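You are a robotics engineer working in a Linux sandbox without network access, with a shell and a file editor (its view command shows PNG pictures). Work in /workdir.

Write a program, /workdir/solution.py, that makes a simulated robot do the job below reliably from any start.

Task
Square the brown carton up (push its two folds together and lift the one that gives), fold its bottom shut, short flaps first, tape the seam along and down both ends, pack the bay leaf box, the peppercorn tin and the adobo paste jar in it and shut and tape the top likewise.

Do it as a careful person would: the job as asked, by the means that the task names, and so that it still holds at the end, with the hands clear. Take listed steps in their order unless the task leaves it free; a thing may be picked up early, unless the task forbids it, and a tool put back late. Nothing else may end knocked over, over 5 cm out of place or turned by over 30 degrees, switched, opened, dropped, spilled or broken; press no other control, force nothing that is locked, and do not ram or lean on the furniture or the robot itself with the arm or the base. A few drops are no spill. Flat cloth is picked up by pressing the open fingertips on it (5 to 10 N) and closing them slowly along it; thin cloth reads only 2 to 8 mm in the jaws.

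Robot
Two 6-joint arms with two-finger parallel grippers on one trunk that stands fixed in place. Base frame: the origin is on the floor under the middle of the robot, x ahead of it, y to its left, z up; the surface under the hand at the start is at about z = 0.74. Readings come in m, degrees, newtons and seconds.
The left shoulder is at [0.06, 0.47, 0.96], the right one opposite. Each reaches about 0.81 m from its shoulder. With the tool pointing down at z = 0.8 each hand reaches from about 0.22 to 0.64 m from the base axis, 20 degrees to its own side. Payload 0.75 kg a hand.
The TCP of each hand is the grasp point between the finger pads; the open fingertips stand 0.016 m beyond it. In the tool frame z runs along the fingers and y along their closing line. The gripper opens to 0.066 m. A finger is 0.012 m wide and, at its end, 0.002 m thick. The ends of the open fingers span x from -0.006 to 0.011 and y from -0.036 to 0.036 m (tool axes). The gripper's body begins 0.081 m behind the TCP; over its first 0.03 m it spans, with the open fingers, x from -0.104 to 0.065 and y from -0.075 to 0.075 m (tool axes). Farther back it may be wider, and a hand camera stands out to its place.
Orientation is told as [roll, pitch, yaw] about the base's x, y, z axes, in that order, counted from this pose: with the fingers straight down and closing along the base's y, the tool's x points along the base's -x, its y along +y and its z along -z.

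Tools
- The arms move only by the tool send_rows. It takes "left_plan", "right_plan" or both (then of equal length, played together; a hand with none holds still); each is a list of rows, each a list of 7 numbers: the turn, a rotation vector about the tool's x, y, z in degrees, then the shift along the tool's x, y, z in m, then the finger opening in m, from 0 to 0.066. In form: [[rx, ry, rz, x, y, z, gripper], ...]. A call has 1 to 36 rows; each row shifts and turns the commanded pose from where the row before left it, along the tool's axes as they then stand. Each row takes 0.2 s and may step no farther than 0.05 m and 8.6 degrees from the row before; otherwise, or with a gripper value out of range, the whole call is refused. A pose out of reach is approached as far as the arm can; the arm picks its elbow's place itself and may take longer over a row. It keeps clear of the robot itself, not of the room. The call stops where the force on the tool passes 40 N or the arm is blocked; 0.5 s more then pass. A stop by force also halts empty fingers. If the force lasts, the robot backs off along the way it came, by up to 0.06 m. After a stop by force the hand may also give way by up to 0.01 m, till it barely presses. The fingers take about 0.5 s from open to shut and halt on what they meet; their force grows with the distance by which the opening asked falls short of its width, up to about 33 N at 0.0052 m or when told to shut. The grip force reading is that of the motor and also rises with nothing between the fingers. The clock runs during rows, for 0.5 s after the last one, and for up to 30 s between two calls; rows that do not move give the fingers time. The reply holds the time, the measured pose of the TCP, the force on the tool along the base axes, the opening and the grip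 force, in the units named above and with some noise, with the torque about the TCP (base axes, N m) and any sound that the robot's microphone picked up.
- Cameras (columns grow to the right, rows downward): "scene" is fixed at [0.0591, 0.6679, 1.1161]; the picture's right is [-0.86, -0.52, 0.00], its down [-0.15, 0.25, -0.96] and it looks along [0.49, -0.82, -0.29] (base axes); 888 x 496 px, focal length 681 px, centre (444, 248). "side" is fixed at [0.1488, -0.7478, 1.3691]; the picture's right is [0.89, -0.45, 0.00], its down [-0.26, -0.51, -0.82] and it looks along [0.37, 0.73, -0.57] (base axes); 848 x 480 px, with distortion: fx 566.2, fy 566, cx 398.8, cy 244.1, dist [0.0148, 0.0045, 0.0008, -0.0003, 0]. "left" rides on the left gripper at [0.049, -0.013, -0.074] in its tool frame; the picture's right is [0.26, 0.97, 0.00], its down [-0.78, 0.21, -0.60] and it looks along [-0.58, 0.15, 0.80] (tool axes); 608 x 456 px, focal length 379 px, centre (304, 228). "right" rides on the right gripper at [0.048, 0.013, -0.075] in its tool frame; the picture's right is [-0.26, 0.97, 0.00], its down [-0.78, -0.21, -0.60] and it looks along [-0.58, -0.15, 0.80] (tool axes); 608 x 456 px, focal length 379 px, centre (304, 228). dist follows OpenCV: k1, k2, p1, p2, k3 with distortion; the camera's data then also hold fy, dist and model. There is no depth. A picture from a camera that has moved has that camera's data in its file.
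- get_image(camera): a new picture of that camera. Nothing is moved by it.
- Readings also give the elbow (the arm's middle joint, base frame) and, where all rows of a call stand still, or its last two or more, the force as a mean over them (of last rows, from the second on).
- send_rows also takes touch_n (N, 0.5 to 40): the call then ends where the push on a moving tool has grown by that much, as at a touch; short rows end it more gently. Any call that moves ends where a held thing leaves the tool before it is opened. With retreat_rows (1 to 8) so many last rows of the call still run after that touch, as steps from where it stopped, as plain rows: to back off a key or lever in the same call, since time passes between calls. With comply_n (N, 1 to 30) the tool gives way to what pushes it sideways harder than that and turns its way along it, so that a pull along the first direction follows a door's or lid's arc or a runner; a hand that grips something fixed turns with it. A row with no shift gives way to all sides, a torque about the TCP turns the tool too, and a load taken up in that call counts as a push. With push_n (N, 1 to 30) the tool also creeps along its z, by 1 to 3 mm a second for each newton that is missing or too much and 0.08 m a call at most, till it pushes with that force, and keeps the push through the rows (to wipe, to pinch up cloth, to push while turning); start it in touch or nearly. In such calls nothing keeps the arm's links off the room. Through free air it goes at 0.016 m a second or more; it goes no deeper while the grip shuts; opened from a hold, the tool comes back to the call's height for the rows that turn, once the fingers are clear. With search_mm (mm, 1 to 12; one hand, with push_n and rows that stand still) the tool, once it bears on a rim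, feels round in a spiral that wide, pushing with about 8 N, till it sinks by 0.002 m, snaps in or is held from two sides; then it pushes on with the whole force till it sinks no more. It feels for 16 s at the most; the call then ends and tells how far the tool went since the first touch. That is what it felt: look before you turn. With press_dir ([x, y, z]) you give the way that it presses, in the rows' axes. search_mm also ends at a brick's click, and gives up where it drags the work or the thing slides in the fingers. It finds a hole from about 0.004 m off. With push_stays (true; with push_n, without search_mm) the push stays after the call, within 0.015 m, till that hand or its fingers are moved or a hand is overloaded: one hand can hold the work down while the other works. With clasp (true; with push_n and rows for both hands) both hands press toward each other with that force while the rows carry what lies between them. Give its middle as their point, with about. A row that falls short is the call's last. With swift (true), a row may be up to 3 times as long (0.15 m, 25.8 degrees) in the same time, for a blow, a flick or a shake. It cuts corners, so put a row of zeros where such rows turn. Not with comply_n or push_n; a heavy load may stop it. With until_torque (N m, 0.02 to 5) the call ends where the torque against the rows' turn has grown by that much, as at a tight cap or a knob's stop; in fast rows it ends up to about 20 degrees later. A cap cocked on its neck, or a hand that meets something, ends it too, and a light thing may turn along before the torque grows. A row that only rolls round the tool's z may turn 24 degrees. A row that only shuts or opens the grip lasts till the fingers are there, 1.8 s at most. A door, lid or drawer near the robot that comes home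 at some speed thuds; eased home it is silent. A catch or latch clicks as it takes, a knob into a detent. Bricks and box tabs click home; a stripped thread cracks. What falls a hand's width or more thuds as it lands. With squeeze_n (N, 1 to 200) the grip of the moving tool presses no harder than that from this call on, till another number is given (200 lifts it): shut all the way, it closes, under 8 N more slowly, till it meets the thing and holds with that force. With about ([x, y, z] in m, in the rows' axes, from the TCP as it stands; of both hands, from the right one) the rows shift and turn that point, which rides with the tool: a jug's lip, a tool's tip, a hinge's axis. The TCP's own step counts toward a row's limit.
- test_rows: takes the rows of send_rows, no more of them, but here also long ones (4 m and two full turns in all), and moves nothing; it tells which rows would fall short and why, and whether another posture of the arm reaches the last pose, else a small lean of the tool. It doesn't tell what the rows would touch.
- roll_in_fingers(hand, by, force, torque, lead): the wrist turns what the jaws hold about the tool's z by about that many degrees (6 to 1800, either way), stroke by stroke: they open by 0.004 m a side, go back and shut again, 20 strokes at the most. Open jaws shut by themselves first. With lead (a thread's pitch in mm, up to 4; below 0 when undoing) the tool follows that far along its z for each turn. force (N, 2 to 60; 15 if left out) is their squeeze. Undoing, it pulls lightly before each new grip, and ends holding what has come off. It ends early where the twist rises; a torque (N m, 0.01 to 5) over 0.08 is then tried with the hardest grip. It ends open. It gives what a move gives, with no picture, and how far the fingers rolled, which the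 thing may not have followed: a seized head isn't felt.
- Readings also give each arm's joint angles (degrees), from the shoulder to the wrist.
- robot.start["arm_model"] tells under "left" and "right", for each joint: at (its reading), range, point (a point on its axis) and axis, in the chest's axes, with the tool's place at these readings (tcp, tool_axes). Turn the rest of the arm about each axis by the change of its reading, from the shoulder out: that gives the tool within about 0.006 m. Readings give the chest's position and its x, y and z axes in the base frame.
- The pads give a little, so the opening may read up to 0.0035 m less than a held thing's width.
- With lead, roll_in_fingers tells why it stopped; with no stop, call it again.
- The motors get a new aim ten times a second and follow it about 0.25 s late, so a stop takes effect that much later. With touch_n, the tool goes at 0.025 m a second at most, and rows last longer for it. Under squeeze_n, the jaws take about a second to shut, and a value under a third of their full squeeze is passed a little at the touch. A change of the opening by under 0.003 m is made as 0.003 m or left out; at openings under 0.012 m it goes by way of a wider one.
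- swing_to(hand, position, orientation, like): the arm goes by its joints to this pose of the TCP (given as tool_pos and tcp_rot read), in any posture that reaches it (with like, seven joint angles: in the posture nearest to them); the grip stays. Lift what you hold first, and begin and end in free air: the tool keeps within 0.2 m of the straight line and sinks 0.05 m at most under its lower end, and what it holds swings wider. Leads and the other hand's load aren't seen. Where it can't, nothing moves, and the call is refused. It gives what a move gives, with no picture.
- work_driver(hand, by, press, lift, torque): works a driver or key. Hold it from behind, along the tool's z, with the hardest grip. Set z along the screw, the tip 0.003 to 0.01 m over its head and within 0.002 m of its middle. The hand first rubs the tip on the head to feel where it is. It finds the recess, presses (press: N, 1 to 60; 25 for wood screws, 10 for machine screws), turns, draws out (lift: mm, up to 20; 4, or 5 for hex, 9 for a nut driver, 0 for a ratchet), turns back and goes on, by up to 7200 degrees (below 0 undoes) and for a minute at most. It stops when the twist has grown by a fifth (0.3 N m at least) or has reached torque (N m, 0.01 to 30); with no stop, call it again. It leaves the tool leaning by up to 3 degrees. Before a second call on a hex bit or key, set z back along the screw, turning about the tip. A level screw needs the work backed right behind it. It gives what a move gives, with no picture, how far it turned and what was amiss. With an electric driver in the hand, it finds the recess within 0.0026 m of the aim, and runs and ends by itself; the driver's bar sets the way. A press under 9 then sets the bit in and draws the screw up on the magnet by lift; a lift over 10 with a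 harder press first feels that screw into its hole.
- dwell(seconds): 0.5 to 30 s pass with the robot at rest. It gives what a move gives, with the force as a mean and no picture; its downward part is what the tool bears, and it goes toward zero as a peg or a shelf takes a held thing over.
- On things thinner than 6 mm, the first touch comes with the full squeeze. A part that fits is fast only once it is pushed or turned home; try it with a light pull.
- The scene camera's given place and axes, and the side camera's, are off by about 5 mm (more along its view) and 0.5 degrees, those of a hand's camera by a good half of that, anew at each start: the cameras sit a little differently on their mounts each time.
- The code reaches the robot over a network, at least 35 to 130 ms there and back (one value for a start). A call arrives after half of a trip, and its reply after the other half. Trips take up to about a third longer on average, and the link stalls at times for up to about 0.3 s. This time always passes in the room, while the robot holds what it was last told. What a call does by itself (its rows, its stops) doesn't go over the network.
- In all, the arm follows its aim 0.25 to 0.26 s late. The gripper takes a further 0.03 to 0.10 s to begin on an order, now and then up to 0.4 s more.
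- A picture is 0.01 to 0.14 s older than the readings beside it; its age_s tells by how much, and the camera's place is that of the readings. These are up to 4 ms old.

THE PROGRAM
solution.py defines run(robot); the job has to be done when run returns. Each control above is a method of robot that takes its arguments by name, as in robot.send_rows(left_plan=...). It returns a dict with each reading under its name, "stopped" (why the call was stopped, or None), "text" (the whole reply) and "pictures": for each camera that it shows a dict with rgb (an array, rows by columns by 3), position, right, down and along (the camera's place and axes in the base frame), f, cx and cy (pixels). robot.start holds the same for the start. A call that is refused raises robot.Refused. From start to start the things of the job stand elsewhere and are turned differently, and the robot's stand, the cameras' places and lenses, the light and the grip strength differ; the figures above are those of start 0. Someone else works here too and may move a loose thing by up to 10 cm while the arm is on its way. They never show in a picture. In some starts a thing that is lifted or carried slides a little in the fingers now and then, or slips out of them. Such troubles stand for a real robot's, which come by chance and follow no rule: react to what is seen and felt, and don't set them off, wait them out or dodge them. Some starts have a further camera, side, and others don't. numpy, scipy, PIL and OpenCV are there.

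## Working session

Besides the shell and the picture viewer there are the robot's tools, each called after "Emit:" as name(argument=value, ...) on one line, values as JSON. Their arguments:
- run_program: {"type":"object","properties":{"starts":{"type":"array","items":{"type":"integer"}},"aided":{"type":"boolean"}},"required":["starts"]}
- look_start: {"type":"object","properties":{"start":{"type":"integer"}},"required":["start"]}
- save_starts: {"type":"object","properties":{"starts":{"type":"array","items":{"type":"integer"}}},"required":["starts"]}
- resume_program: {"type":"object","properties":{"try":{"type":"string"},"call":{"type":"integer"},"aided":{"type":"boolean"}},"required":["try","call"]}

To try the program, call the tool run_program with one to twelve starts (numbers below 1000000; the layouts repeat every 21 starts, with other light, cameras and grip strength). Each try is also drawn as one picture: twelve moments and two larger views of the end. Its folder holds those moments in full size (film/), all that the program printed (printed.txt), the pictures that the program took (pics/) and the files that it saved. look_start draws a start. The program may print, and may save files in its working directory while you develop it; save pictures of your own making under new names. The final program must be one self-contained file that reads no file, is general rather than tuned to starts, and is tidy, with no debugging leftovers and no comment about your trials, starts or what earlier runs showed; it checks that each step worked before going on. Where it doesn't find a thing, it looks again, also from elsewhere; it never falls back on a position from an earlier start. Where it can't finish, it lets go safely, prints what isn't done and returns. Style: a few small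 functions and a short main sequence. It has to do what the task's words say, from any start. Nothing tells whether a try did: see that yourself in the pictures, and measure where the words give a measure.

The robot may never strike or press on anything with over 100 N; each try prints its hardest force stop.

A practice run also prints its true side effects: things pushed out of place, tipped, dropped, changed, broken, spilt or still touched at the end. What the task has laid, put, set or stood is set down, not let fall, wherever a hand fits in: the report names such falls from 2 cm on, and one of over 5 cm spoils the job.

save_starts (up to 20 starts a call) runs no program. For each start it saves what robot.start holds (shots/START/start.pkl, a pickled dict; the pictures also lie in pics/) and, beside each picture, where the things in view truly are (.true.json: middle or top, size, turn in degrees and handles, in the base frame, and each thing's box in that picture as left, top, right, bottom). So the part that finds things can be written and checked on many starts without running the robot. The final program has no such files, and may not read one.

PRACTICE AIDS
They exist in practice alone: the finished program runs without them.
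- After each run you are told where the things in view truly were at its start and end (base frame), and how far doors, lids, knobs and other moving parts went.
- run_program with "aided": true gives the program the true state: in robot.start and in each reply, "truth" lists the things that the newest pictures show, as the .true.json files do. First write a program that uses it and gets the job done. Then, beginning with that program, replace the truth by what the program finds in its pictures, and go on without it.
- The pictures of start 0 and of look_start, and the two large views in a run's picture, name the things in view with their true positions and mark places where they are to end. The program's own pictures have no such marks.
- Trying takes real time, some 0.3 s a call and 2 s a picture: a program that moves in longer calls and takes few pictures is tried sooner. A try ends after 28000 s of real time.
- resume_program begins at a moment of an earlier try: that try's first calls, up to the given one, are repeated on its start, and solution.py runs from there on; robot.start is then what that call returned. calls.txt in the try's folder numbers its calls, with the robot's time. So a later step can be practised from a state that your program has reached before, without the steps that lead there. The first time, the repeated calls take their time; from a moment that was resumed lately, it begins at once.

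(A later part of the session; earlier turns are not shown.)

```bash
cd /workdir; cat src/c_see.py src/d_survey.py src/d_things.py
```

```text
# ---------------------------------------------------------------- pictures

def mount(side):
    """Place and axes (right, down, along) of a hand camera in the tool's frame."""
    s = 1 if side == 'left' else -1
    return V(0.0484, -0.0126 * s, -0.0741), frame(V(-0.5775, 0.153 * s, 0.802), V(0.2565 * s, 0.9665, 0))


def camera_pose(side, q, errors):
    p, R = forward(side, q + errors[:6])
    place, axes = mount(side)
    return p + R @ (place + errors[6:9]), R @ spin(errors[9:]) @ axes


def looking(side, eye, spot, roll):
    """A pose that puts the camera at eye, or as near as the arm reaches, with spot in the free part of the picture."""
    place, axes = mount(side)
    for share, rolled in itertools.product(np.arange(0, 0.6, 0.06), (0, 40, -40, 80, -80)):
        point = eye + (SHOULDER[side] - eye) * V(share, share, 0)
        along = unit(spot - point)
        R = frame(along, np.cross(heading(roll + rolled), along)) @ rx(math.radians(-8)) @ axes.T
        p = point - R @ place
        if np.linalg.norm(p - R[:, 2] * HAND - SHOULDER[side]) < 0.572 and inverse(side, p, R) is not None:
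            break
    return p, R, OPEN


def finger_points(opening):
    """Points on the hull of each finger, in the tool's frame."""
    finger = np.vstack([block((-0.002 - 0.02 * t, 0.007 + 0.026 * t), opening / 2 + V(0.003 * t, 0.002 + 0.022 * t), [z])
                        for t, z in ((0, 0.016), (0.25, 0.003), (0.5, -0.01), (1, -0.036), (1, -0.06))])
    return finger, finger * V(1, -1, 1)


def sample(image, pixels, outside=0):
    return map_coordinates(image, [pixels[..., 1], pixels[..., 0]], order=1, cval=outside)


class View:
    """A picture from a hand camera."""

    def __init__(self, arm, picture):
        self.arm = arm
        self.focal, self.centre = picture['f'], V(picture['cx'], picture['cy']) - 0.5
        place, axes = mount(arm.side)
        R = np.column_stack([picture['right'], picture['down'], picture['along']]) @ axes.T
        self.q = refine(arm.side, arm.reading, picture['position'] - R @ place, R)
        self.rgb = cv2.GaussianBlur(picture['rgb'].astype(np.float32), (0, 0), 0.7)
        self.hidden = np.ones(self.rgb.shape[:2], np.float32)
        self.hidden[3:-3, 3:-3] = 0
        for corners in finger_points(arm.opening):
            hull = cv2.convexHull(self.pixels(corners, (place, axes)).astype(np.int32))
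            cv2.fillConvexPoly(self.hidden, hull, 1)
            cv2.polylines(self.hidden, [hull], True, 1, 34)

    @property
    def pose(self):
        return camera_pose(self.arm.side, self.q, self.arm.errors)

    def pixels(self, points, pose=None):
        place, axes = pose or self.pose
        seen = (points - place) @ axes
        return seen[..., :2] / np.maximum(seen[..., 2:], 0.005) * self.focal + self.centre

    def tint(self, blur=1.0):
        """Log ratios of red to green and of green to blue: colour whatever the brightness."""
        return -np.diff(np.log(cv2.GaussianBlur(self.rgb, (0, 0), blur) + 2), axis=2)

    def commonest(self, low, high):
        """The commonest tint within a range."""
        tints = self.tint(1.5)[(self.hidden == 0) & (self.rgb.mean(2) > 45)]
        bins = [np.arange(a, b, 0.01) for a, b in zip(low, high)]
        counts = cv2.GaussianBlur(np.histogram2d(*tints.T, bins)[0], (0, 0), 1.5, borderType=cv2.BORDER_CONSTANT)
        return V(*low) + 0.01 * (V(*np.unravel_index(counts.argmax(), counts.shape)) + 0.5)

    def likeness(self, tint, spread):
        """From 0 to 1: how near each pixel comes to a tint."""
        return np.exp(-(((self.tint() - tint) / spread) ** 2).sum(2) / 2).astype(np.float32) * (self.rgb.max(2) > 22)

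    def marks(self, colour):
        """From -1 to 1: whether each pixel has a colour (hues and least strength, against the table's); 0 if hidden."""
        low, high, least = colour
        tint = self.tint() - self.arm.grey
        hue, strength = np.degrees(np.arctan2(tint[..., 1], tint[..., 0])), np.linalg.norm(tint, axis=2)
        marks = np.where((hue > low) & (hue < high), np.clip(3 * (strength / least - 1), -1, 1), -1)
        return (marks * (1 - self.hidden) * np.clip(self.rgb.max(2) / 20 - 1, 0, 1)).astype(np.float32)

    def cover(self, bodies, pose):
        """The pixels that convex bodies, each given by its corners, would cover."""
        mask = np.zeros(self.hidden.shape, np.uint8)
        for corners in bodies:
            cv2.fillConvexPoly(mask, cv2.convexHull((self.pixels(corners, pose) * 16).astype(np.int32)), 1, shift=4)
        return mask

    def from_above(self, image, height, middle, size, cell):
        """image laid out on a level plane (rows along x, columns along y), zero where it is hidden."""
        steps = np.arange(-size, size + cell / 2, cell)
        grid = np.stack(np.broadcast_arrays(middle[0] + steps[:, None], middle[1] + steps, height), -1)
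        return sample(image * (1 - self.hidden), self.pixels(grid)).astype(np.float32), grid


def best_match(plan, grid, bodies, yaws, rim):
    """Score and site at which the ground plan of convex bodies, with a rim of something else, best matches a plan view."""
    cell = grid[1, 0, 0] - grid[0, 0, 0]
    half = round((np.linalg.norm(np.vstack(bodies)[:, :2], axis=1).max() + rim) / cell)
    best = (-np.inf, None)
    for yaw in yaws:
        shape = np.zeros((2 * half + 1,) * 2, np.float32)
        for body in bodies:
            cells = Site(NONE, yaw).points(body)[:, 1::-1] / cell + half
            cv2.fillConvexPoly(shape, cv2.convexHull((cells * 16).astype(np.int32)), 1, shift=4)
        kernel = 2 * shape - cv2.dilate(shape, cv2.getStructuringElement(cv2.MORPH_ELLIPSE, (2 * round(rim / cell) + 1,) * 2))
        scores = cv2.filter2D(plan, -1, kernel, borderType=cv2.BORDER_CONSTANT) / np.abs(kernel).sum()
        at = np.unravel_index(scores.argmax(), scores.shape)
        if scores[at] > best[0]:
            best = (scores[at], Site(V(*grid[at][:2], TABLE), yaw))
    return best


def find_edges(view, image, pixels, normals, reach, least):
    """Along each normal, the pixel where image drops most, and whether the drop is clear."""
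    steps = np.arange(-reach, reach + 0.01, 0.25 if reach < 5 else 0.5)
    line = pixels[:, None] + normals[:, None] * steps[:, None]
    drop = sample(image, line - normals[:, None]) - sample(image, line + normals[:, None])
    drop[sample(view.hidden, line, 1) > 0] = 0
    at = drop.argmax(1)
    return line[np.arange(len(line)), at], (drop.max(1) > least) & (at > 0) & (at < len(steps) - 1)


def climb(score, x, steps):
    """Pattern search for the x with the highest score."""
    best = score(x)
    for size in (1, 0.5, 0.25, 0.12):
        for _ in range(15):
            before = x
            for step in np.diag(steps * size)[steps != 0]:
                for trial in (x + step, x - step):
                    if (value := score(trial)) > best:
                        x, best = trial, value
                        break
            if x is before:
                break
    return x


def outline(view, bodies):
    """Points on the outline of convex bodies, as a mix of their corners; and the outward direction at each."""
    corners, mixes, normals, first = view.pixels(np.vstack(bodies)), [], [], 0
    for body in bodies:
        hull = first + cv2.convexHull(corners[first:first + len(body)].astype(np.float32), returnPoints=False).ravel()
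        first += len(body)
        for a, b in zip(hull, np.roll(hull, -1)):
            side = corners[b] - corners[a]
            count = round(np.linalg.norm(side) / 5)
            for share in (np.arange(count) + 0.5) / max(count, 1):
                mixes.append(np.bincount([a, b], [1 - share, share], len(corners)))
                normals.append(unit(side[::-1] * V(1, -1)))
    mixes, normals = np.reshape(mixes, (-1, len(corners))), np.reshape(normals, (-1, 2))
    outer = sample(view.cover(bodies, view.pose), mixes @ corners + 2 * normals) == 0
    keep = outer & (sample(view.hidden, mixes @ corners, 1) == 0)
    return mixes[keep], normals[keep]


def fit_outline(views, colour, bodies, guess, doubt):
    """Numbers (x, y, yaw, ...) for which bodies() has the outline of a colour, and the share of it that is seen so."""
    marks, poses = [view.marks(colour) for view in views], [view.pose for view in views]
    x, doubt = V(*guess), V(*doubt)

    def overlap(x):
        parts = bodies(x)
        return sum(cv2.sumElems(cv2.copyTo(image, view.cover(parts, pose)))[0]
                   for view, pose, image in zip(views, poses, marks))

    def misses(x):
        corners = np.vstack(bodies(x))
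        return np.concatenate([((mixes @ view.pixels(corners, pose) - found) * normals).sum(1)
                               for view, pose, (mixes, found, normals) in zip(views, poses, edges)])

    x = climb(overlap, x, doubt / 2 * (np.arange(len(x)) < 3))
    for reach in (14, 8, 4, 3):
        edges, count = [], 0
        for view, image in zip(views, marks):
            mixes, normals = outline(view, bodies(x))
            found, clear = find_edges(view, image, mixes @ view.pixels(np.vstack(bodies(x))), normals, reach, 0.4)
            edges.append((mixes[clear], found[clear], normals[clear]))
            count += len(mixes)
        scaled = least_squares(lambda y: np.r_[misses(guess + y * doubt), 3 * y], (x - guess) / (doubt + 1e-9),
                               loss='soft_l1' if reach > 5 else 'cauchy', f_scale=1.5, xtol=1e-3, ftol=1e-4).x
        x = guess + scaled * doubt
    return x, (np.abs(misses(x)) < 2.5).sum() / max(count, 20)


# ---------------------------------------------------------------- the flat carton, and calibration on it

LONG, WIDE, HIGH, FLAP, BOARD = 0.22, 0.15, 0.101, 0.076, 0.0035
CARD_SPREAD = V(0.05, 0.07)


def flat_outline():
    """Points on the flat carton's upper edges, and the outward direction at each.

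    The frame stands on the table under the middle of the front wall, x toward the right fold.
    """
    edges = [((-0.11, 0.046), (-0.11, -0.046)), ((0.26, -0.046), (0.26, 0.046))]
    for left, right, end in ((-0.107, 0.037, 0.123), (0.043, 0.257, 0.127)):
        corners = [(right, 0.052), (right, end), (left, end), (left, 0.052)]
        for a, b in zip(corners, corners[1:]):
            edges += [(a, b), ((b[0], -b[1]), (a[0], -a[1]))]
    points, outward = [], []
    for a, b in np.array(edges):
        n = int(np.linalg.norm(b - a) / 0.006)
        for t in (np.arange(n) + 0.5) / n:
            x, y = a + (b - a) * t
            points.append((x, y, min(0.0125, 0.0081 + 0.035 * (x + 0.11))))
            outward.append(unit(np.cross(np.r_[b - a, 0], Z)))
    return np.array(points), np.array(outward)


def spot_flat(view):
    """The flat carton's rough site in a picture, or None."""
    card = view.likeness(view.commonest((0.17, 0.3), (0.5, 0.62)), CARD_SPREAD)
    plan, grid = view.from_above(2 * card - 1, TABLE + 0.01, V(0.45, -0.15), 0.5, 0.005)
    score, middle = best_match(plan, grid, [block((-0.183, 0.183), (-0.123, 0.123), [0])], range(-180, 0, 3), 0.03)
    return middle.moved(u=-0.075) if score > 0.25 else None


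def locate_camera(view):
    """The camera's pose in the flat carton's frame and the covariance of that, or None."""
    rough = spot_flat(view)
    if rough is None:
        return None
    B, (place, axes) = rough.axes, view.pose
    pose = lambda x: (B.T @ (place - rough.place) + x[:3], spin(x[3:]) @ B.T @ axes)
    points, outward = flat_outline()
    slot = (np.abs(points[:, 0] - 0.04) < 0.004) & (np.abs(outward[:, 0]) > 0.5)
    warmth, x = view.rgb[..., 0] - view.rgb[..., 2], np.zeros(6)
    for reach in (28, 15, 8, 4, 2.5, 2.5):
        pixels = view.pixels(points, pose(x))
        along = view.pixels(points + 0.001 * np.cross(Z, outward), pose(x)) - pixels
        normals = along[:, ::-1] * V(-1, 1) / np.linalg.norm(along, axis=1)[:, None]
        found, clear = find_edges(view, warmth, pixels, normals, reach, 8)
        clear &= ~slot | (reach < 10)
        miss = lambda x: ((view.pixels(points[clear], pose(x)) - found[clear]) * normals[clear]).sum(1)
        fit = least_squares(lambda x: np.r_[miss(x), x[:3] / 0.02, x[3:] / 0.06], x,
                            loss='cauchy', f_scale=max(0.5, reach / 6))
        x = fit.x
    return (*pose(x), np.linalg.inv(fit.jac.T @ fit.jac)) if (np.abs(miss(x)) < 0.8).sum() > 70 else None


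ERROR_SIZES = np.r_[np.radians([1.5, 0.5, 0.5, 3, 2, 3]), [0.003] * 3, np.radians([0.3] * 3)]


def adjust(sightings, rough):
    """Errors of both arms and the carton's site that explain all sightings, and each one's misfit."""
    weights = [np.linalg.cholesky(np.linalg.inv(0.5 * spread + np.diag([4e-4] * 3 + [1.2e-3] * 3) ** 2)).T
               for _, (_, _, spread) in sightings]

    def unpack(x):
        errors = {'left': x[:12] * ERROR_SIZES, 'right': x[12:24] * ERROR_SIZES}
        return errors, rough.moved(0.05 * x[24], 0.05 * x[25], 0, 10 * x[26])

    def misfits(x):
        errors, flat = unpack(x)
        for (view, (eye, axes, _)), weight in zip(sightings, weights):
            p, R = camera_pose(view.arm.side, view.q, errors[view.arm.side])
            yield weight @ np.r_[(p - flat.place) @ flat.axes - eye, rotvec(flat.axes.T @ R @ axes.T)]

    x = least_squares(lambda x: np.concatenate([*misfits(x), x]), np.zeros(27), loss='soft_l1', f_scale=2).x
    return *unpack(x), np.array([np.linalg.norm(m) for m in misfits(x)])


PARKED = {'left': V(0.33, 0.42, 1.08), 'right': V(0.33, -0.56, 1.08)}
CALIBRATION_VIEWS = {
    'right': [((0.40, -0.06, 1.05), 160), ((0.24, -0.19, 1.07), 40), ((0.26, -0.03, 1.05), -70),
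              ((0.30, -0.54, 1.03), -40), ((0.34, -0.52, 1.02), -140)],
    'left': [((0.22, 0.06, 1.08), 50), ((0.45, 0.07, 1.02), 60), ((0.27, 0.02, 1.04), -70),
             ((0.36, -0.07, 1.05), 180), ((0.48, 0.22, 1.03), -100)]}


def send(rig, arm, pose):
    rig.travel(*[pose if other is arm else None for other in rig.arms])


def park(rig, arm):
    send(rig, arm, (PARKED[arm.side], DOWN, OPEN))


def view_from(rig, arm, eye, spot, roll=0):
    send(rig, arm, looking(arm.side, V(*eye), spot, roll))
    return rig.look(arm)


def calibrate(rig):
    """Finds the flat carton, and from several views of it the errors of both arms. Returns its site and the views."""
    park(rig, rig.left)
    for y in (-0.24, -0.05, -0.42, -0.24):
        rough = spot_flat(view_from(rig, rig.right, (0.3, y, 1.17), V(0.42, y, TABLE), 90))
        if not rough:
            continue
        views = []
        for arm in (rig.right, rig.left):
            own = [view_from(rig, arm, eye, rough.at(0.07, 0), roll) for eye, roll in CALIBRATION_VIEWS[arm.side]]
            arm.grey = np.median([view.commonest((-0.12, -0.05), (0.2, 0.3)) for view in own], axis=0)
            views += own
            park(rig, arm)
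        sightings = [(view, found) for view in views if (found := locate_camera(view))]
        errors, flat, misfits = adjust(sightings, rough)
        say('    misfits', misfits.round(1), errors)
        if (misfits < 8).sum() >= 8:
            for arm in rig.arms:
                arm.errors = errors[arm.side]
            return flat, views
    raise Trouble('the flat carton was not found')


# ---------------------------------------------------------------- finding things

END, SIDE_WALL = 0.1135, 0.0785                  # from the carton's middle to the outside of its walls
MIDDLE = {'lying': 0.0785, 'inverted': 0.126, 'upright': 0.054}    # height of its middle over the table
RIM = 0.051                                      # from its middle to the creases of the flaps
CARD, TAPE = (35, 85, 0.17), (45, 85, 0.62)      # colours: hues from and to, and least strength

# bodies: the parts that have the colour; hull: half length, half width, rounding and height; period: of its yaw
Kind = namedtuple('Kind', 'name colour bodies hull period')
BAY = Kind('bay leaf box', (115, 165, 0.07), [block((-0.045, 0.045), (-0.025, 0.025), (0.004, 0.04))],
           (0.045, 0.025, 0, 0.04), 180)
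TIN = Kind('peppercorn tin', (-8, 22, 0.5), [drum(0, 0, 0.022, [0.044])], (0, 0, 0.0265, 0.045), 0)
JAR = Kind('adobo paste jar', (64, 92, 0.5), [drum(0, 0, 0.025, (0.036, 0.044))], (0, 0, 0.0265, 0.045), 0)
TRAY = Kind('tray', (-25, 22, 0.16), [block((-0.085, 0.085), (-0.13, 0.13), (0, 0.013))], (0.07, 0.115, 0.015, 0.014), 180)
GUN = Kind('tape gun', (-8, 76, 0.55), [drum(0.036, 0.01, 0.054, (0.005, 0.053)),
                                         block((-0.153, -0.026), (-0.028, -0.007), (0.014, 0.044))],
           (0.124, 0.033, 0.03, 0.06), 360)
FLAT = Kind('flat carton', CARD, [block((-0.184, 0.184), (-0.125, 0.125), (0.001, 0.01))], (0.185, 0.127, 0, 0.013), 180)
BOX = Kind('carton', CARD, None, (END, SIDE_WALL, 0.005, 0.185), 180)


def refit(views, kind, rough):
    """The site near a rough one at which a thing's outline is seen, or None."""
    site = lambda x: Site(V(x[0], x[1], TABLE), x[2])
    x, share = fit_outline(views, kind.colour, lambda x: [site(x).points(body) for body in kind.bodies],
                           (*rough.place[:2], rough.yaw), (0.02, 0.02, 15 * (kind.period > 0)))
    told(kind, site(x), f'share {share:.2f} views {len(views)}')
    return site(x) if share > 0.35 else None


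def find(views, kind, middle, size):
    """The rough site of a thing within a square round a middle, or None."""
    height = TABLE + np.vstack(kind.bodies)[:, 2].max()
    plans, grids = zip(*[view.from_above(view.marks(kind.colour), height, middle, size, 0.004) for view in views])
    plan = sum(plans) / np.maximum(1, sum(np.abs(plan) for plan in plans))
    score, rough = best_match(plan, grids[0], kind.bodies, range(-180, kind.period - 179, 10), 0.012)
    say('      found', kind.name, '%.2f' % score) if score < 0.45 else None
    return rough if score > 0.2 else None


def look_for(rig, arm, kind, near):
    """Finds a thing from two sides above its last site; failing that, from higher up and from round about."""
    views = []
    for du, dv, height in ((0, 0, 0), (0, 0, 0), (0, 0, 0.1), (0, 0.12, 0.1), (0, -0.12, 0.1), (-0.12, 0, 0.1), (0.12, 0, 0.1)):
        spot = near.place + V(du, dv, 0.03)
        away = bearing(spot - SHOULDER[arm.side])
        eye = spot + Z * (0.29 + height + min(kind.hull[0], 0.08)) - 0.08 * heading(away + 55 * (-1) ** len(views))
        views.append(view_from(rig, arm, eye, spot, away))
        rough = len(views) > 1 and find(views[-2:], kind, spot, 0.16 + kind.hull[0])
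        if rough and (site := refit(views[-2:], kind, rough)):
            return site
    raise Trouble(f'the {kind.name} was not found')


def hover_over(rig, arm, kind, site, pose):
    """Brings the hand to a pose over a thing, and sees from there that the thing is still where it was."""
    send(rig, arm, pose)
    seen = refit([rig.look(arm)], kind, site)
    if not seen or not seen.near(site, 0.015, 10):
        raise Trouble(f'the {kind.name} has moved')
    return seen


def carton_bodies(lie, skew, flaps, both_open):
    """The walls, the upper flaps (left, right, near, far) at their angles, and the other flaps if they are open."""
    bodies = [block((-END, END), (-SIDE_WALL, SIDE_WALL), (-RIM - 0.001, RIM + 0.001))]
    for azimuth, angle in zip((0, 180, 90, -90), flaps):
        half, reach, sunk = (0.108, 0.0765, 0) if azimuth % 180 else (0.073, 0.1115, 0.003)
        for side, fold in [(1, angle)] + [(-1, 0)] * both_open:
            flap = block((-0.002, 0.0015), (-half, half), (0, FLAP)) @ ry(math.radians(fold)).T
            bodies.append(Site(NONE, azimuth).points(flap + V(-reach, 0, RIM - sunk)) * V(1, 1, side))
    shape = np.column_stack([X, heading(90 - skew), Z])
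    shape = rx(-math.pi / 2) @ shape if lie == 'lying' else shape
    return [body @ shape.T + Z * MIDDLE[lie] for body in bodies]


def box_views(rig, arms, site, lie):
    """Pictures of the carton from above its left and its right end."""
    eyes = {rig.left: V(-0.09, 0.2, 0.36), rig.right: V(-0.05, -0.22, 0.36)}
    spot = site.at(0, 0, MIDDLE[lie] + 0.02)
    rig.travel(*[arm in arms and looking(arm.side, spot + eyes[arm], spot, bearing(-eyes[arm])) for arm in rig.arms])
    return [rig.look(arm) for arm in arms]


def fit_box(views, site, lie, flaps, both_open):
    """The carton's site, skew and flap angles, and the share of its outline that agrees with them."""
    at = lambda x: Site(V(x[0], x[1], TABLE), x[2])
    x, share = fit_outline(views, CARD, lambda x: [at(x).points(body) for body in carton_bodies(lie, x[3], x[4:], both_open)],
                           (*site.place[:2], site.yaw, 0, *flaps), (0.05, 0.05, 20, both_open * (6 if lie == 'lying' else 0.7), 8, 8, 8, 8))
    return at(x), x[3], x[4:], share


def tape_gaps(views, rim):
    """How much of the right half of the seam, and of the end wall below it, shows no tape."""
    seam = [(u, 0, 0.003) for u in np.arange(-0.004, 0.106, 0.004)]
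    wall = [(END, 0, -z) for z in np.arange(0.008, 0.04, 0.004)]
    view = views[-1]
    taped = view.marks(TAPE)
    across = lambda line: np.array([sample(taped, view.pixels(rim.points(np.array(line) + Y * v))) for v in (-0.009, 0.009)])
    return [0.004 * (across(line).min(0) < 0).sum() for line in (seam, wall)]


def bare_depth(view, middle):
    """How far ahead the table is bare behind a point, short of anything coloured that stands there."""
    plan, grid = view.from_above(view.marks((-180, 180, 0.13)), TABLE, middle, 0.2, 0.004)
    strip = plan[:, np.abs(grid[0, :, 1] - middle[1]) < 0.085]
    taken = ((strip >= 0).mean(1) > 0.15) & (grid[:, 0, 0] > middle[0])
    return grid[taken, 0, 0].min(initial=middle[0] + 0.2) - 0.045
```

```bash
cd /workdir; cat src/e_carton.py src/f_flaps.py src/g_tape.py
```

```text
# ---------------------------------------------------------------- moving and squaring the carton

def slide(rig, start, end, u, height, force):
    """Presses both fingertips on the carton and slides it over the table from one site to another."""
    arm = rig.right
    way = np.linalg.norm(end.place - start.place) + 0.1 * math.radians(abs(end.yaw - start.yaw))
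    sites = [start.toward(end, t) for t in np.linspace(0, 1, 4 + int(way / 0.008))]
    points = np.array([site.at(u, 0, height) for site in sites])
    drags = np.gradient(points, axis=0)
    drags *= 0.22 * force / (np.linalg.norm(drags, axis=1, keepdims=True) + 1e-4)
    path = [with_tip(point, pointing(site.yaw + 180, 0), OPEN, drag - Z * force)
            for point, site, drag in zip(points, sites, drags)]
    rig.travel(None, raised(path[0], 0.07))
    rig.move(right=arm.line(raised(path[0], 0.015)))
    rig.settle(arm)
    rig.move(right=arm.line(raised(path[0], 0), (*path[0][:3], -Z * force), step=0.005))
    show('pressed')
    rig.move(right=path)
    show('slid')
    rig.move(right=arm.line((None, None, None, -Z * force), raised(path[-1], 0), raised(path[-1], 0.06), step=0.015))


def at_left_fold(flat, gap=0, height=-0.001, tilt=25, push=NONE):
    axes = frame(flat.u * sind(tilt) - Z * cosd(tilt), -flat.u)
    return with_tip(flat.at(-0.12 - gap, 0, height), axes, 0, push, V(0.007, 0, 0.016))


def at_right_fold(flat, angle, push=NONE, gap=0, lift=0):
    """The outer finger on the right fold, when the walls have risen by an angle."""
    tilt, depth = np.interp(angle, (30, 75), (25, 16)), np.interp(angle, (12, 45), (-0.0035, 0.004))
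    fold = flat.at(0.112 + WIDE * cosd(angle) + gap, 0, 0.005 + WIDE * sind(angle) + lift)
    axes = frame(-flat.u * sind(tilt) - Z * cosd(tilt), -flat.v)
    return with_tip(fold, axes, OPEN, push, V(0.0025, -OPEN / 2, 0.016 - depth))


def squeezing(flat, angle):
    """Both hands pushing the two folds together along the line between them."""
    force = np.interp(angle, (10, 20, 45, 90), (18, 12, 6, 4))
    push = force * unit(flat.axes @ V(LONG + WIDE * cosd(angle), 0, WIDE * sind(angle)))
    return (at_left_fold(flat, tilt=np.interp(angle, (30, 75), (25, 38)), push=flat.u * (push @ flat.u) - Z),
            at_right_fold(flat, angle, -push, lift=np.interp(angle, (15, 60), (0, -0.003))))


def square(rig, flat):
    """Opens the flat carton, and bends it past square so that it springs back to square."""
    left, right = rig.left, rig.right
    rig.travel(at_left_fold(flat, 0.01, 0.09), at_right_fold(flat, 0, gap=0.012, lift=0.09))
    rig.go(at_left_fold(flat, 0.008, 0.012), at_right_fold(flat, 0, gap=0.012, lift=0.02), 0.02)
    rig.settle(left, right)
    rig.go(at_left_fold(flat, 0.008, push=-Z), at_right_fold(flat, 0, gap=0.012), 0.005)
    flat = flat.moved(u=-0.008)
    rig.go(None, at_right_fold(flat, 0), 0.005)
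    rig.go(*squeezing(flat, 0))
    show('in')
    for angles in (np.arange(2, 31, 2), np.arange(33, 85, 3)):
        rig.move(*zip(*[squeezing(flat, angle) for angle in angles]))
        show('arc')
    pressing = lambda angle: at_right_fold(flat, angle, lift=-0.004, push=(
        -Z * np.interp(angle, (85, 95, 105, 120), (10, 7, 4, 2.5)) - flat.u * np.interp(angle, (85, 105), (2, 0))))
    rig.go(None, pressing(84))
    show('press')
    rig.move(left=left.line(at_left_fold(flat, 0.02, 0.008, 38), at_left_fold(flat, 0.07, 0.07, 38),
                            at_left_fold(flat, 0.15, 0.16, 38)))
    rig.move(right=[pressing(angle) for angle in range(87, 139, 3)])
    rig.wait(6)
    show('over')
    rig.move(right=[at_right_fold(flat, angle, lift=0.002) for angle in range(135, 89, -3)])
    rig.move(right=right.line(at_right_fold(flat, 90, gap=0.004, lift=0.01),
                              at_right_fold(flat, 90, gap=0.02, lift=0.07), step=0.012))
    show('free')
    return flat


def clasping(site, height, angle, offset, roll, gap=0, force=0):
    """Both hands on the end walls of a carton that is turned by an angle about its length."""
    axes = site.axes @ turn(X, angle)
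    middle = site.at(0, 0, height) + axes @ offset
    left = frame(site.u * cosd(12) - Z * sind(12), -site.v)
    right = axes @ turn(X, roll) @ frame(-X * cosd(10) - Z * sind(10), -Z)
    return (with_tip(middle - site.u * (END + gap), left, 0, site.u * force, V(0.002, 0, 0.0165)),
            with_tip(middle + site.u * (END + gap), right, 0.054, -site.u * force, V(0.004, 0, 0.0165)))


# How the carton lies before and after, its turn about its length, where it is clasped, the right hand's roll.
Tumble = namedtuple('Tumble', 'before after angle offset roll')
UPEND = Tumble('lying', 'inverted', -90, V(0, -0.02, 0.03), -24)
LAY_BACK = Tumble('inverted', 'lying', 90, V(0, 0.03, 0.018), -114)
STAND_UP = Tumble('lying', 'upright', 90, V(0, 0.03, 0.03), -114)


def tumbling(site, how, done, gap=0, force=0):
    """The clasp before or after a tumble."""
    return clasping(site, MIDDLE[how.after if done else how.before], how.angle * done, how.offset, how.roll, gap, force)


def tumble(rig, start, end, how):
    """Clasps the carton by its end walls, lifts it, gives it a quarter turn and sets it down."""
    rig.travel(*[raised(pose, 0.1) for pose in tumbling(start, how, False, 0.06)], (EASY_WRIST, V(0, 0, 1.5, 1.5, 1.5, 0)))
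    rig.go(*tumbling(start, how, False, 0.02))
    rig.settle(*rig.arms)
    show('beside')
    rig.go(*tumbling(start, how, False), 0.007)
    rig.go(*tumbling(start, how, False, 0, 10))
    show('clasp')
    path = [(start, height, 0) for height in np.linspace(MIDDLE[how.before], 0.17, 10)[1:]]
    path += [(start.toward(end, t), 0.17, how.angle * t) for t in np.linspace(0, 1, 19)[1:]]
    rig.move(*zip(*[clasping(*stage, how.offset, how.roll, 0, 10) for stage in path]))
    show('turned')
    rig.go(*tumbling(end, how, True, 0, 10), 0.007)
    show('down')
    rig.go(*tumbling(end, how, True))
    rig.go(*tumbling(end, how, True, 0.02), 0.007)
    rig.go(*[raised(pose, 0.1) for pose in tumbling(end, how, True, 0.06)])
    show('free')


def steering(site, wall, gap=0, force=0):
    """Two fingertips on opposite walls, the left one on the wall that faces so many degrees from the carton's yaw."""
    line, veer = heading(site.yaw + wall), 0.3 * (site.yaw + wall - 95)
    reach = gap + (SIDE_WALL if wall % 180 else END)
    return [with_tip(site.place + line * side * reach, axes, 0, -line * side * force)
            for side, axes in ((1, pointing(veer - 70, 83)), (-1, pointing(veer + 100, 62)))]


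def steer(rig, start, end):
    """Holds the carton between two fingertips and moves it over the table, by a quarter turn at most."""
    wall = 90 * round((95 - (start.yaw + end.yaw) / 2) / 90)
    rig.travel(*[raised(pose, 0.06) for pose in steering(start, wall, 0.025)])
    rig.go(*steering(start, wall, 0.015), 0.02)
    rig.settle(*rig.arms)
    rig.go(*steering(start, wall), 0.006)
    rig.go(*steering(start, wall, 0, 8))
    show('clasp')
    count = 2 + int(max(abs(end.yaw - start.yaw) / 3.5, np.linalg.norm(end.place - start.place) / 0.007))
    rig.move(*zip(*[steering(start.toward(end, t), wall, 0, 8) for t in np.linspace(0, 1, count)]))
    show('turned')
    rig.go(*steering(end, wall))
    rig.go(*steering(end, wall, 0.02), 0.007)
    rig.go(*[raised(pose, 0.08) for pose in steering(end, wall, 0.035)])
# ---------------------------------------------------------------- folding the flaps

def on_flap(rim, inward, angle, radius, along=0):
    """A point on the outer face of the flap that folds toward inward, and the way a push folds it."""
    is_short = abs(inward @ rim.u) > 0.5
    hinge = rim.at(0, along, -0.0037) - inward * 0.111 if is_short else rim.at(along, 0) - inward * 0.076
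    normal = inward * cosd(angle) - Z * sind(angle)
    return hinge + (inward * sind(angle) + Z * cosd(angle)) * radius - normal * 0.002, normal


def crease_force(angle):
    """The push near its edge that a new long flap takes; a short one takes two thirds of it."""
    return np.interp(angle, (0, 15, 25, 36, 52), (0, 8, 8, 6.5, 5))


def pad_on(point, inward, across, push=NONE, lean=0, gap=0.03):
    """Fingers down, with the end of the outer pad on a flap."""
    axes = frame(-inward * sind(lean) - Z * cosd(lean), across)
    return with_tip(point + (inward * cosd(lean) - Z * sind(lean)) * gap / 2, axes, gap, push)


def left_on_short(rim, angle, share=1):
    point, normal = on_flap(rim, rim.u, angle, np.interp(angle, (20, 80), (0.058, 0.05)))
    return with_tip(point, pointing(rim.yaw, 66), 0, normal * 0.62 * crease_force(angle) * share)


def right_on_short(rim, inward, angle, share=1):
    point, normal = on_flap(rim, inward, angle, np.interp(angle, (30, 90), (0.062, 0.05)), 0.01)
    return pad_on(point, inward, -rim.v, normal * 0.62 * crease_force(angle) * share)


def fold_short_flaps(rig, rim):
    """Folds both at once, so that the light carton stays put, then bends each past level."""
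    left, right = rig.left, rig.right
    both = lambda angle, share=1: (left_on_short(rim, angle, share), right_on_short(rim, -rim.u, angle, share))
    rig.travel(*[raised(pose, 0.06) for pose in both(-18)])
    rig.go(*both(-18))
    rig.settle(left, right)
    show('ready')
    for angles in (np.arange(-12, 31, 3), np.arange(33, 81, 3)):
        rig.move(*zip(*[both(angle) for angle in angles]))
        show('short')
    rig.move(left=[left_on_short(rim, angle, 0) for angle in range(72, 0, -8)])
    rig.go(raised(left_on_short(rim.moved(u=-0.1), 0), 0.05), None)
    show('left off')
    for inward, first in ((-rim.u, 81), (rim.u, 24)):
        if first < 80:
            start = right_on_short(rim, inward, first, 0)
            rig.move(right=right.line(raised(start, 0.04), start, step=0.02))
        rig.move(right=[right_on_short(rim, inward, angle, np.interp(angle, (40, 80), (0, 1.2)))
                        for angle in range(first, 116, 4)])
        rig.wait(6)
        show('deep')
        rig.move(right=[right_on_short(rim, inward, angle, 0) for angle in range(105, 40, -8)])
        rig.go(None, raised(right_on_short(rim, inward, 45, 0), 0.06))
        show('back')


def wedging(rim, depth, grip, force=0):
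    axes = frame(-Z * cosd(7) - rim.v * sind(7), -rim.v)
    return with_tip(rim.at(0, 0.028, -depth), axes, grip, -Z * force)


def left_on_near(rim, angle, share=1):
    point, normal = on_flap(rim, rim.v, angle, 0.063, -0.008)
    axes = pointing(rim.yaw + 56, np.interp(angle, (0, 40, 70), (68, 62, 58)))
    return with_tip(point, axes, 0, normal * 1.1 * crease_force(angle) * share)


def fold_near_flap(rig, rim):
    """The right hand's fingers, wedged between the short flaps, hold them down till the near flap traps them."""
    left, right = rig.left, rig.right
    rig.travel(raised(left_on_near(rim, -30), 0.1), wedging(rim, -0.12, 0.048))
    rig.move(left=left.line(left_on_near(rim, -20)),
             right=right.line(wedging(rim, -0.035, 0.048), wedging(rim, -0.012, 0.048)))
    rig.settle(left, right)
    grip = OPEN
    rig.go(None, wedging(rim, -0.012, grip))
    show('open')
    for depth in np.arange(-0.008, 0.029, 0.004):
        if right.opening < grip - 0.007:
            grip = right.opening + 0.004
        rig.go(None, wedging(rim, depth, grip, np.interp(depth, (-0.008, -0.004, 0.004, 0.012, 0.028), (4, 8, 11, 10, 5))))
        show('wedge')
    wedged = right.pose
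    rig.follow([(left_on_near(rim, angle), wedged) for angle in (0, 5, 10, 15, 20, 26, 33, 40, 48, 56, 64, 72)],
               (V(1, 1, 1), V(1, 1, 0)))
    rig.wait(2)
    rig.move([left_on_near(rim, angle, 0) for angle in range(65, -11, -6)], [wedged])
    rig.move(left.line(raised(left_on_near(rim, -30), 0.08), step=0.012),
             right.line(wedging(rim, 0.022, 0.03), wedging(rim, -0.11, 0.03), step=0.012))
    show('out')


def bracing(rim, gap=0, force=0):
    return with_tip(rim.at(-0.012, -0.0775 - gap, -0.012), pointing(rim.yaw + 56, 68), 0, rim.v * force)


def right_on_far(rim, angle, gap=0.03):
    point, normal = on_flap(rim, -rim.v, angle, np.interp(angle, (50, 90), (0.064, 0.052)), -0.005)
    push = normal * 0.9 * crease_force(angle) - Z * np.interp(angle, (0, 15, 45, 80, 90), (0, 4, 1, 1, 3.5))
    return pad_on(point, -rim.v, -rim.u, push, np.interp(angle, (50, 80), (0, -12)), gap)


def holding(rim, angle=90, down=8):
    """The left hand's near finger on the near flap; when that is level, its far finger is on the far flap."""
    point, normal = on_flap(rim, rim.v, angle, np.interp(angle, (40, 90), (0.062, 0.047)), -0.085)
    axes = pointing(rim.yaw + 20, 48)
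    push = normal * np.interp(angle, (30, 90), (0, 6)) - Z * down
    return with_tip(point, axes, OPEN, push, V(0.007, -OPEN / 2, 0.016))


def fold_long_flaps(rig, rim):
    """Folds the far flap against the bracing left hand, which then shuts the near one and holds both."""
    left, right = rig.left, rig.right
    above = raised(right_on_far(rim, -10), 0.04)
    rig.travel(raised(bracing(rim, 0.04), 0.13), raised(right_on_far(rim, 10), 0.06))
    rig.move(left=left.line(bracing(rim, 0.03), bracing(rim, 0.02)), right=right.line(above, right_on_far(rim, -10)))
    rig.settle(left, right)
    rig.follow([(bracing(rim, 0, 0.9 * crease_force(angle) * cosd(angle)), right_on_far(rim, angle))
                for angle in (0, 5, 10, 15, 22, 30, 40, 50, 60, 70, 80)])
    rig.go(bracing(rim), right_on_far(rim, 90), 0.007)
    rig.go(None, right_on_far(rim, 90, 0), 0.005)
    away = bracing(rim, 0.03)
    rig.move(left=left.line(away, (away[0] + V(0, 0.12, 0.12),)))
    ready = holding(rim, 25, 0)
    rig.travel((ready[0] + V(0, 0.06, 0.08), ready[1], OPEN), None)
    rig.move(left=left.line(raised(ready, 0.03), ready))
    rig.settle(left)
    show('left ready')
    rig.move(left=[holding(rim, angle, 0) for angle in range(27, 91, 3)])
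    rig.go(holding(rim), None)
    show('held')
    rig.move(right=right.line(raised(right.pose, 0), raised(right.pose, 0.1), step=0.012))
    show('out')


# ---------------------------------------------------------------- taping

HANDLE = V(-0.048, -0.017, 0.029)                # where the gun is gripped, in its frame
HELD = frame(X * sind(41) - Z * cosd(41), -X).T  # its axes in the tool's frame once it bears on the hand
ROLLER = HELD @ V(0.189, -0.0335, 0)             # its roller's middle then
GUN_LOAD = (0.48, V(-0.055, 0.015, 0.04))


def pivoting(gun, angle, grip=0):
    """The hand on the handle when the gun is raised by an angle about its nose, which rests on the table."""
    return gun.points(HANDLE + V(1 - cosd(angle), 0, sind(angle)) * 0.19), gun.axes @ DOWN, grip, NONE


def take_gun(rig, gun):
    """Grips the handle from above and lets the gun swing in the fingers till it bears on the hand."""
    arm = rig.right
    gun = hover_over(rig, arm, GUN, gun, raised(pivoting(gun, 0, OPEN), 0.11))
    grasp = pivoting(gun, 0, 0.05)
    rig.go(None, raised(grasp, 0.04))
    rig.settle(arm)
    rig.go(None, grasp, 0.012)
    rig.settle(arm)
    rig.move(right=[pivoting(gun, 0)] * 3, squeeze_n=200)
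    show('shut', 1)
    if not 0.017 < arm.opening < 0.028:
        raise Trouble('the tape gun is not in the fingers')
    arm.load = (0.25, NONE)
    rig.move(right=[pivoting(gun, angle) for angle in range(4, 41, 4)])
    arm.load = GUN_LOAD
    rig.go(None, raised(arm.pose, 0.1), 0.015)


def lay_gun_down(rig, gun):
    arm = rig.right
    arm.lever = NONE
    rig.travel(None, raised(pivoting(gun, 44), 0.1))
    rig.go(None, raised(pivoting(gun, 44), 0.02), 0.02)
    rig.settle(arm)
    rig.go(None, pivoting(gun, 44), 0.007)
    arm.load = (0.25, NONE)
    rig.move(right=[pivoting(gun, angle) for angle in range(41, -1, -3)])
    arm.load = (0, NONE)
    rig.go(None, pivoting(gun, 0))
    show('laid', 1)
    rig.move(right=[pivoting(gun, 0, 0.05)] * 3)
    rig.go(None, raised(arm.pose, 0.14), 0.02)


def rolling(rim, u, z, push=NONE):
    """The hand's pose for the gun, nose down, with its roller over the seam's line."""
    return with_tip(rim.at(u, 0, z), frame(-rim.v, -Z * cosd(2) + rim.u * sind(2)) @ HELD.T, 0, push, ROLLER)


def tape_half(rig, rim):
    """Rolls tape up the right end wall and along the seam to past its middle."""
    arm = rig.right
    arm.lever = ROLLER
    at = lambda *where: rolling(rim, *where)
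    roller = lambda: (arm.at[0] + arm.at[1] @ arm.lever - rim.place) @ rim.axes
    rig.travel(None, at(0.2, 0.04))
    show('nose down', 1)
    rig.go(None, at(0.145, -0.034), 0.02)
    rig.settle(arm)
    rig.go(None, at(0.131, -0.034), 0.005)
    for u in (0.122, 0.117, 0.112):
        rig.go(None, at(u, -0.034, -9 * rim.u), 0.005)
        if 'rip' in rig.heard:
            break
    show(f'wall {u:.3f} {roller()}', 1)
    rig.go(None, at(u, -0.008, Z - 9 * rim.u), 0.004)
    show('up', 1)
    rig.go(None, at(0.138, -0.008), 0.006)
    rig.move(right=arm.line(at(0.136, 0.033), at(0.093, 0.033), step=0.02))
    rig.settle(arm)
    rig.move(right=arm.line(at(0.093, 0.021), at(0.093, 0.02, -6 * Z), step=0.005))
    show(f'top {roller()}', 1)
    rig.go(None, at(-0.02, 0.02, -rim.u - 6 * Z), 0.006)
    show('rolled', 1)
    rig.move(right=arm.line(at(-0.02, 0.036), at(0.02, 0.07), at(0.2, 0.07), step=0.015))
    show('off', 1)


def take_hold(rig, rim):
    arm = rig.left
    rig.travel(raised(holding(rim), 0.08), None)
    rig.go(raised(holding(rim), 0.015), None)
    rig.settle(arm)
    rig.go(holding(rim), None, 0.005)


def let_go(rig, rim):
    rig.move(left=rig.left.line(raised(holding(rim), 0), raised(holding(rim.moved(u=-0.06)), 0.08), step=0.015))
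```

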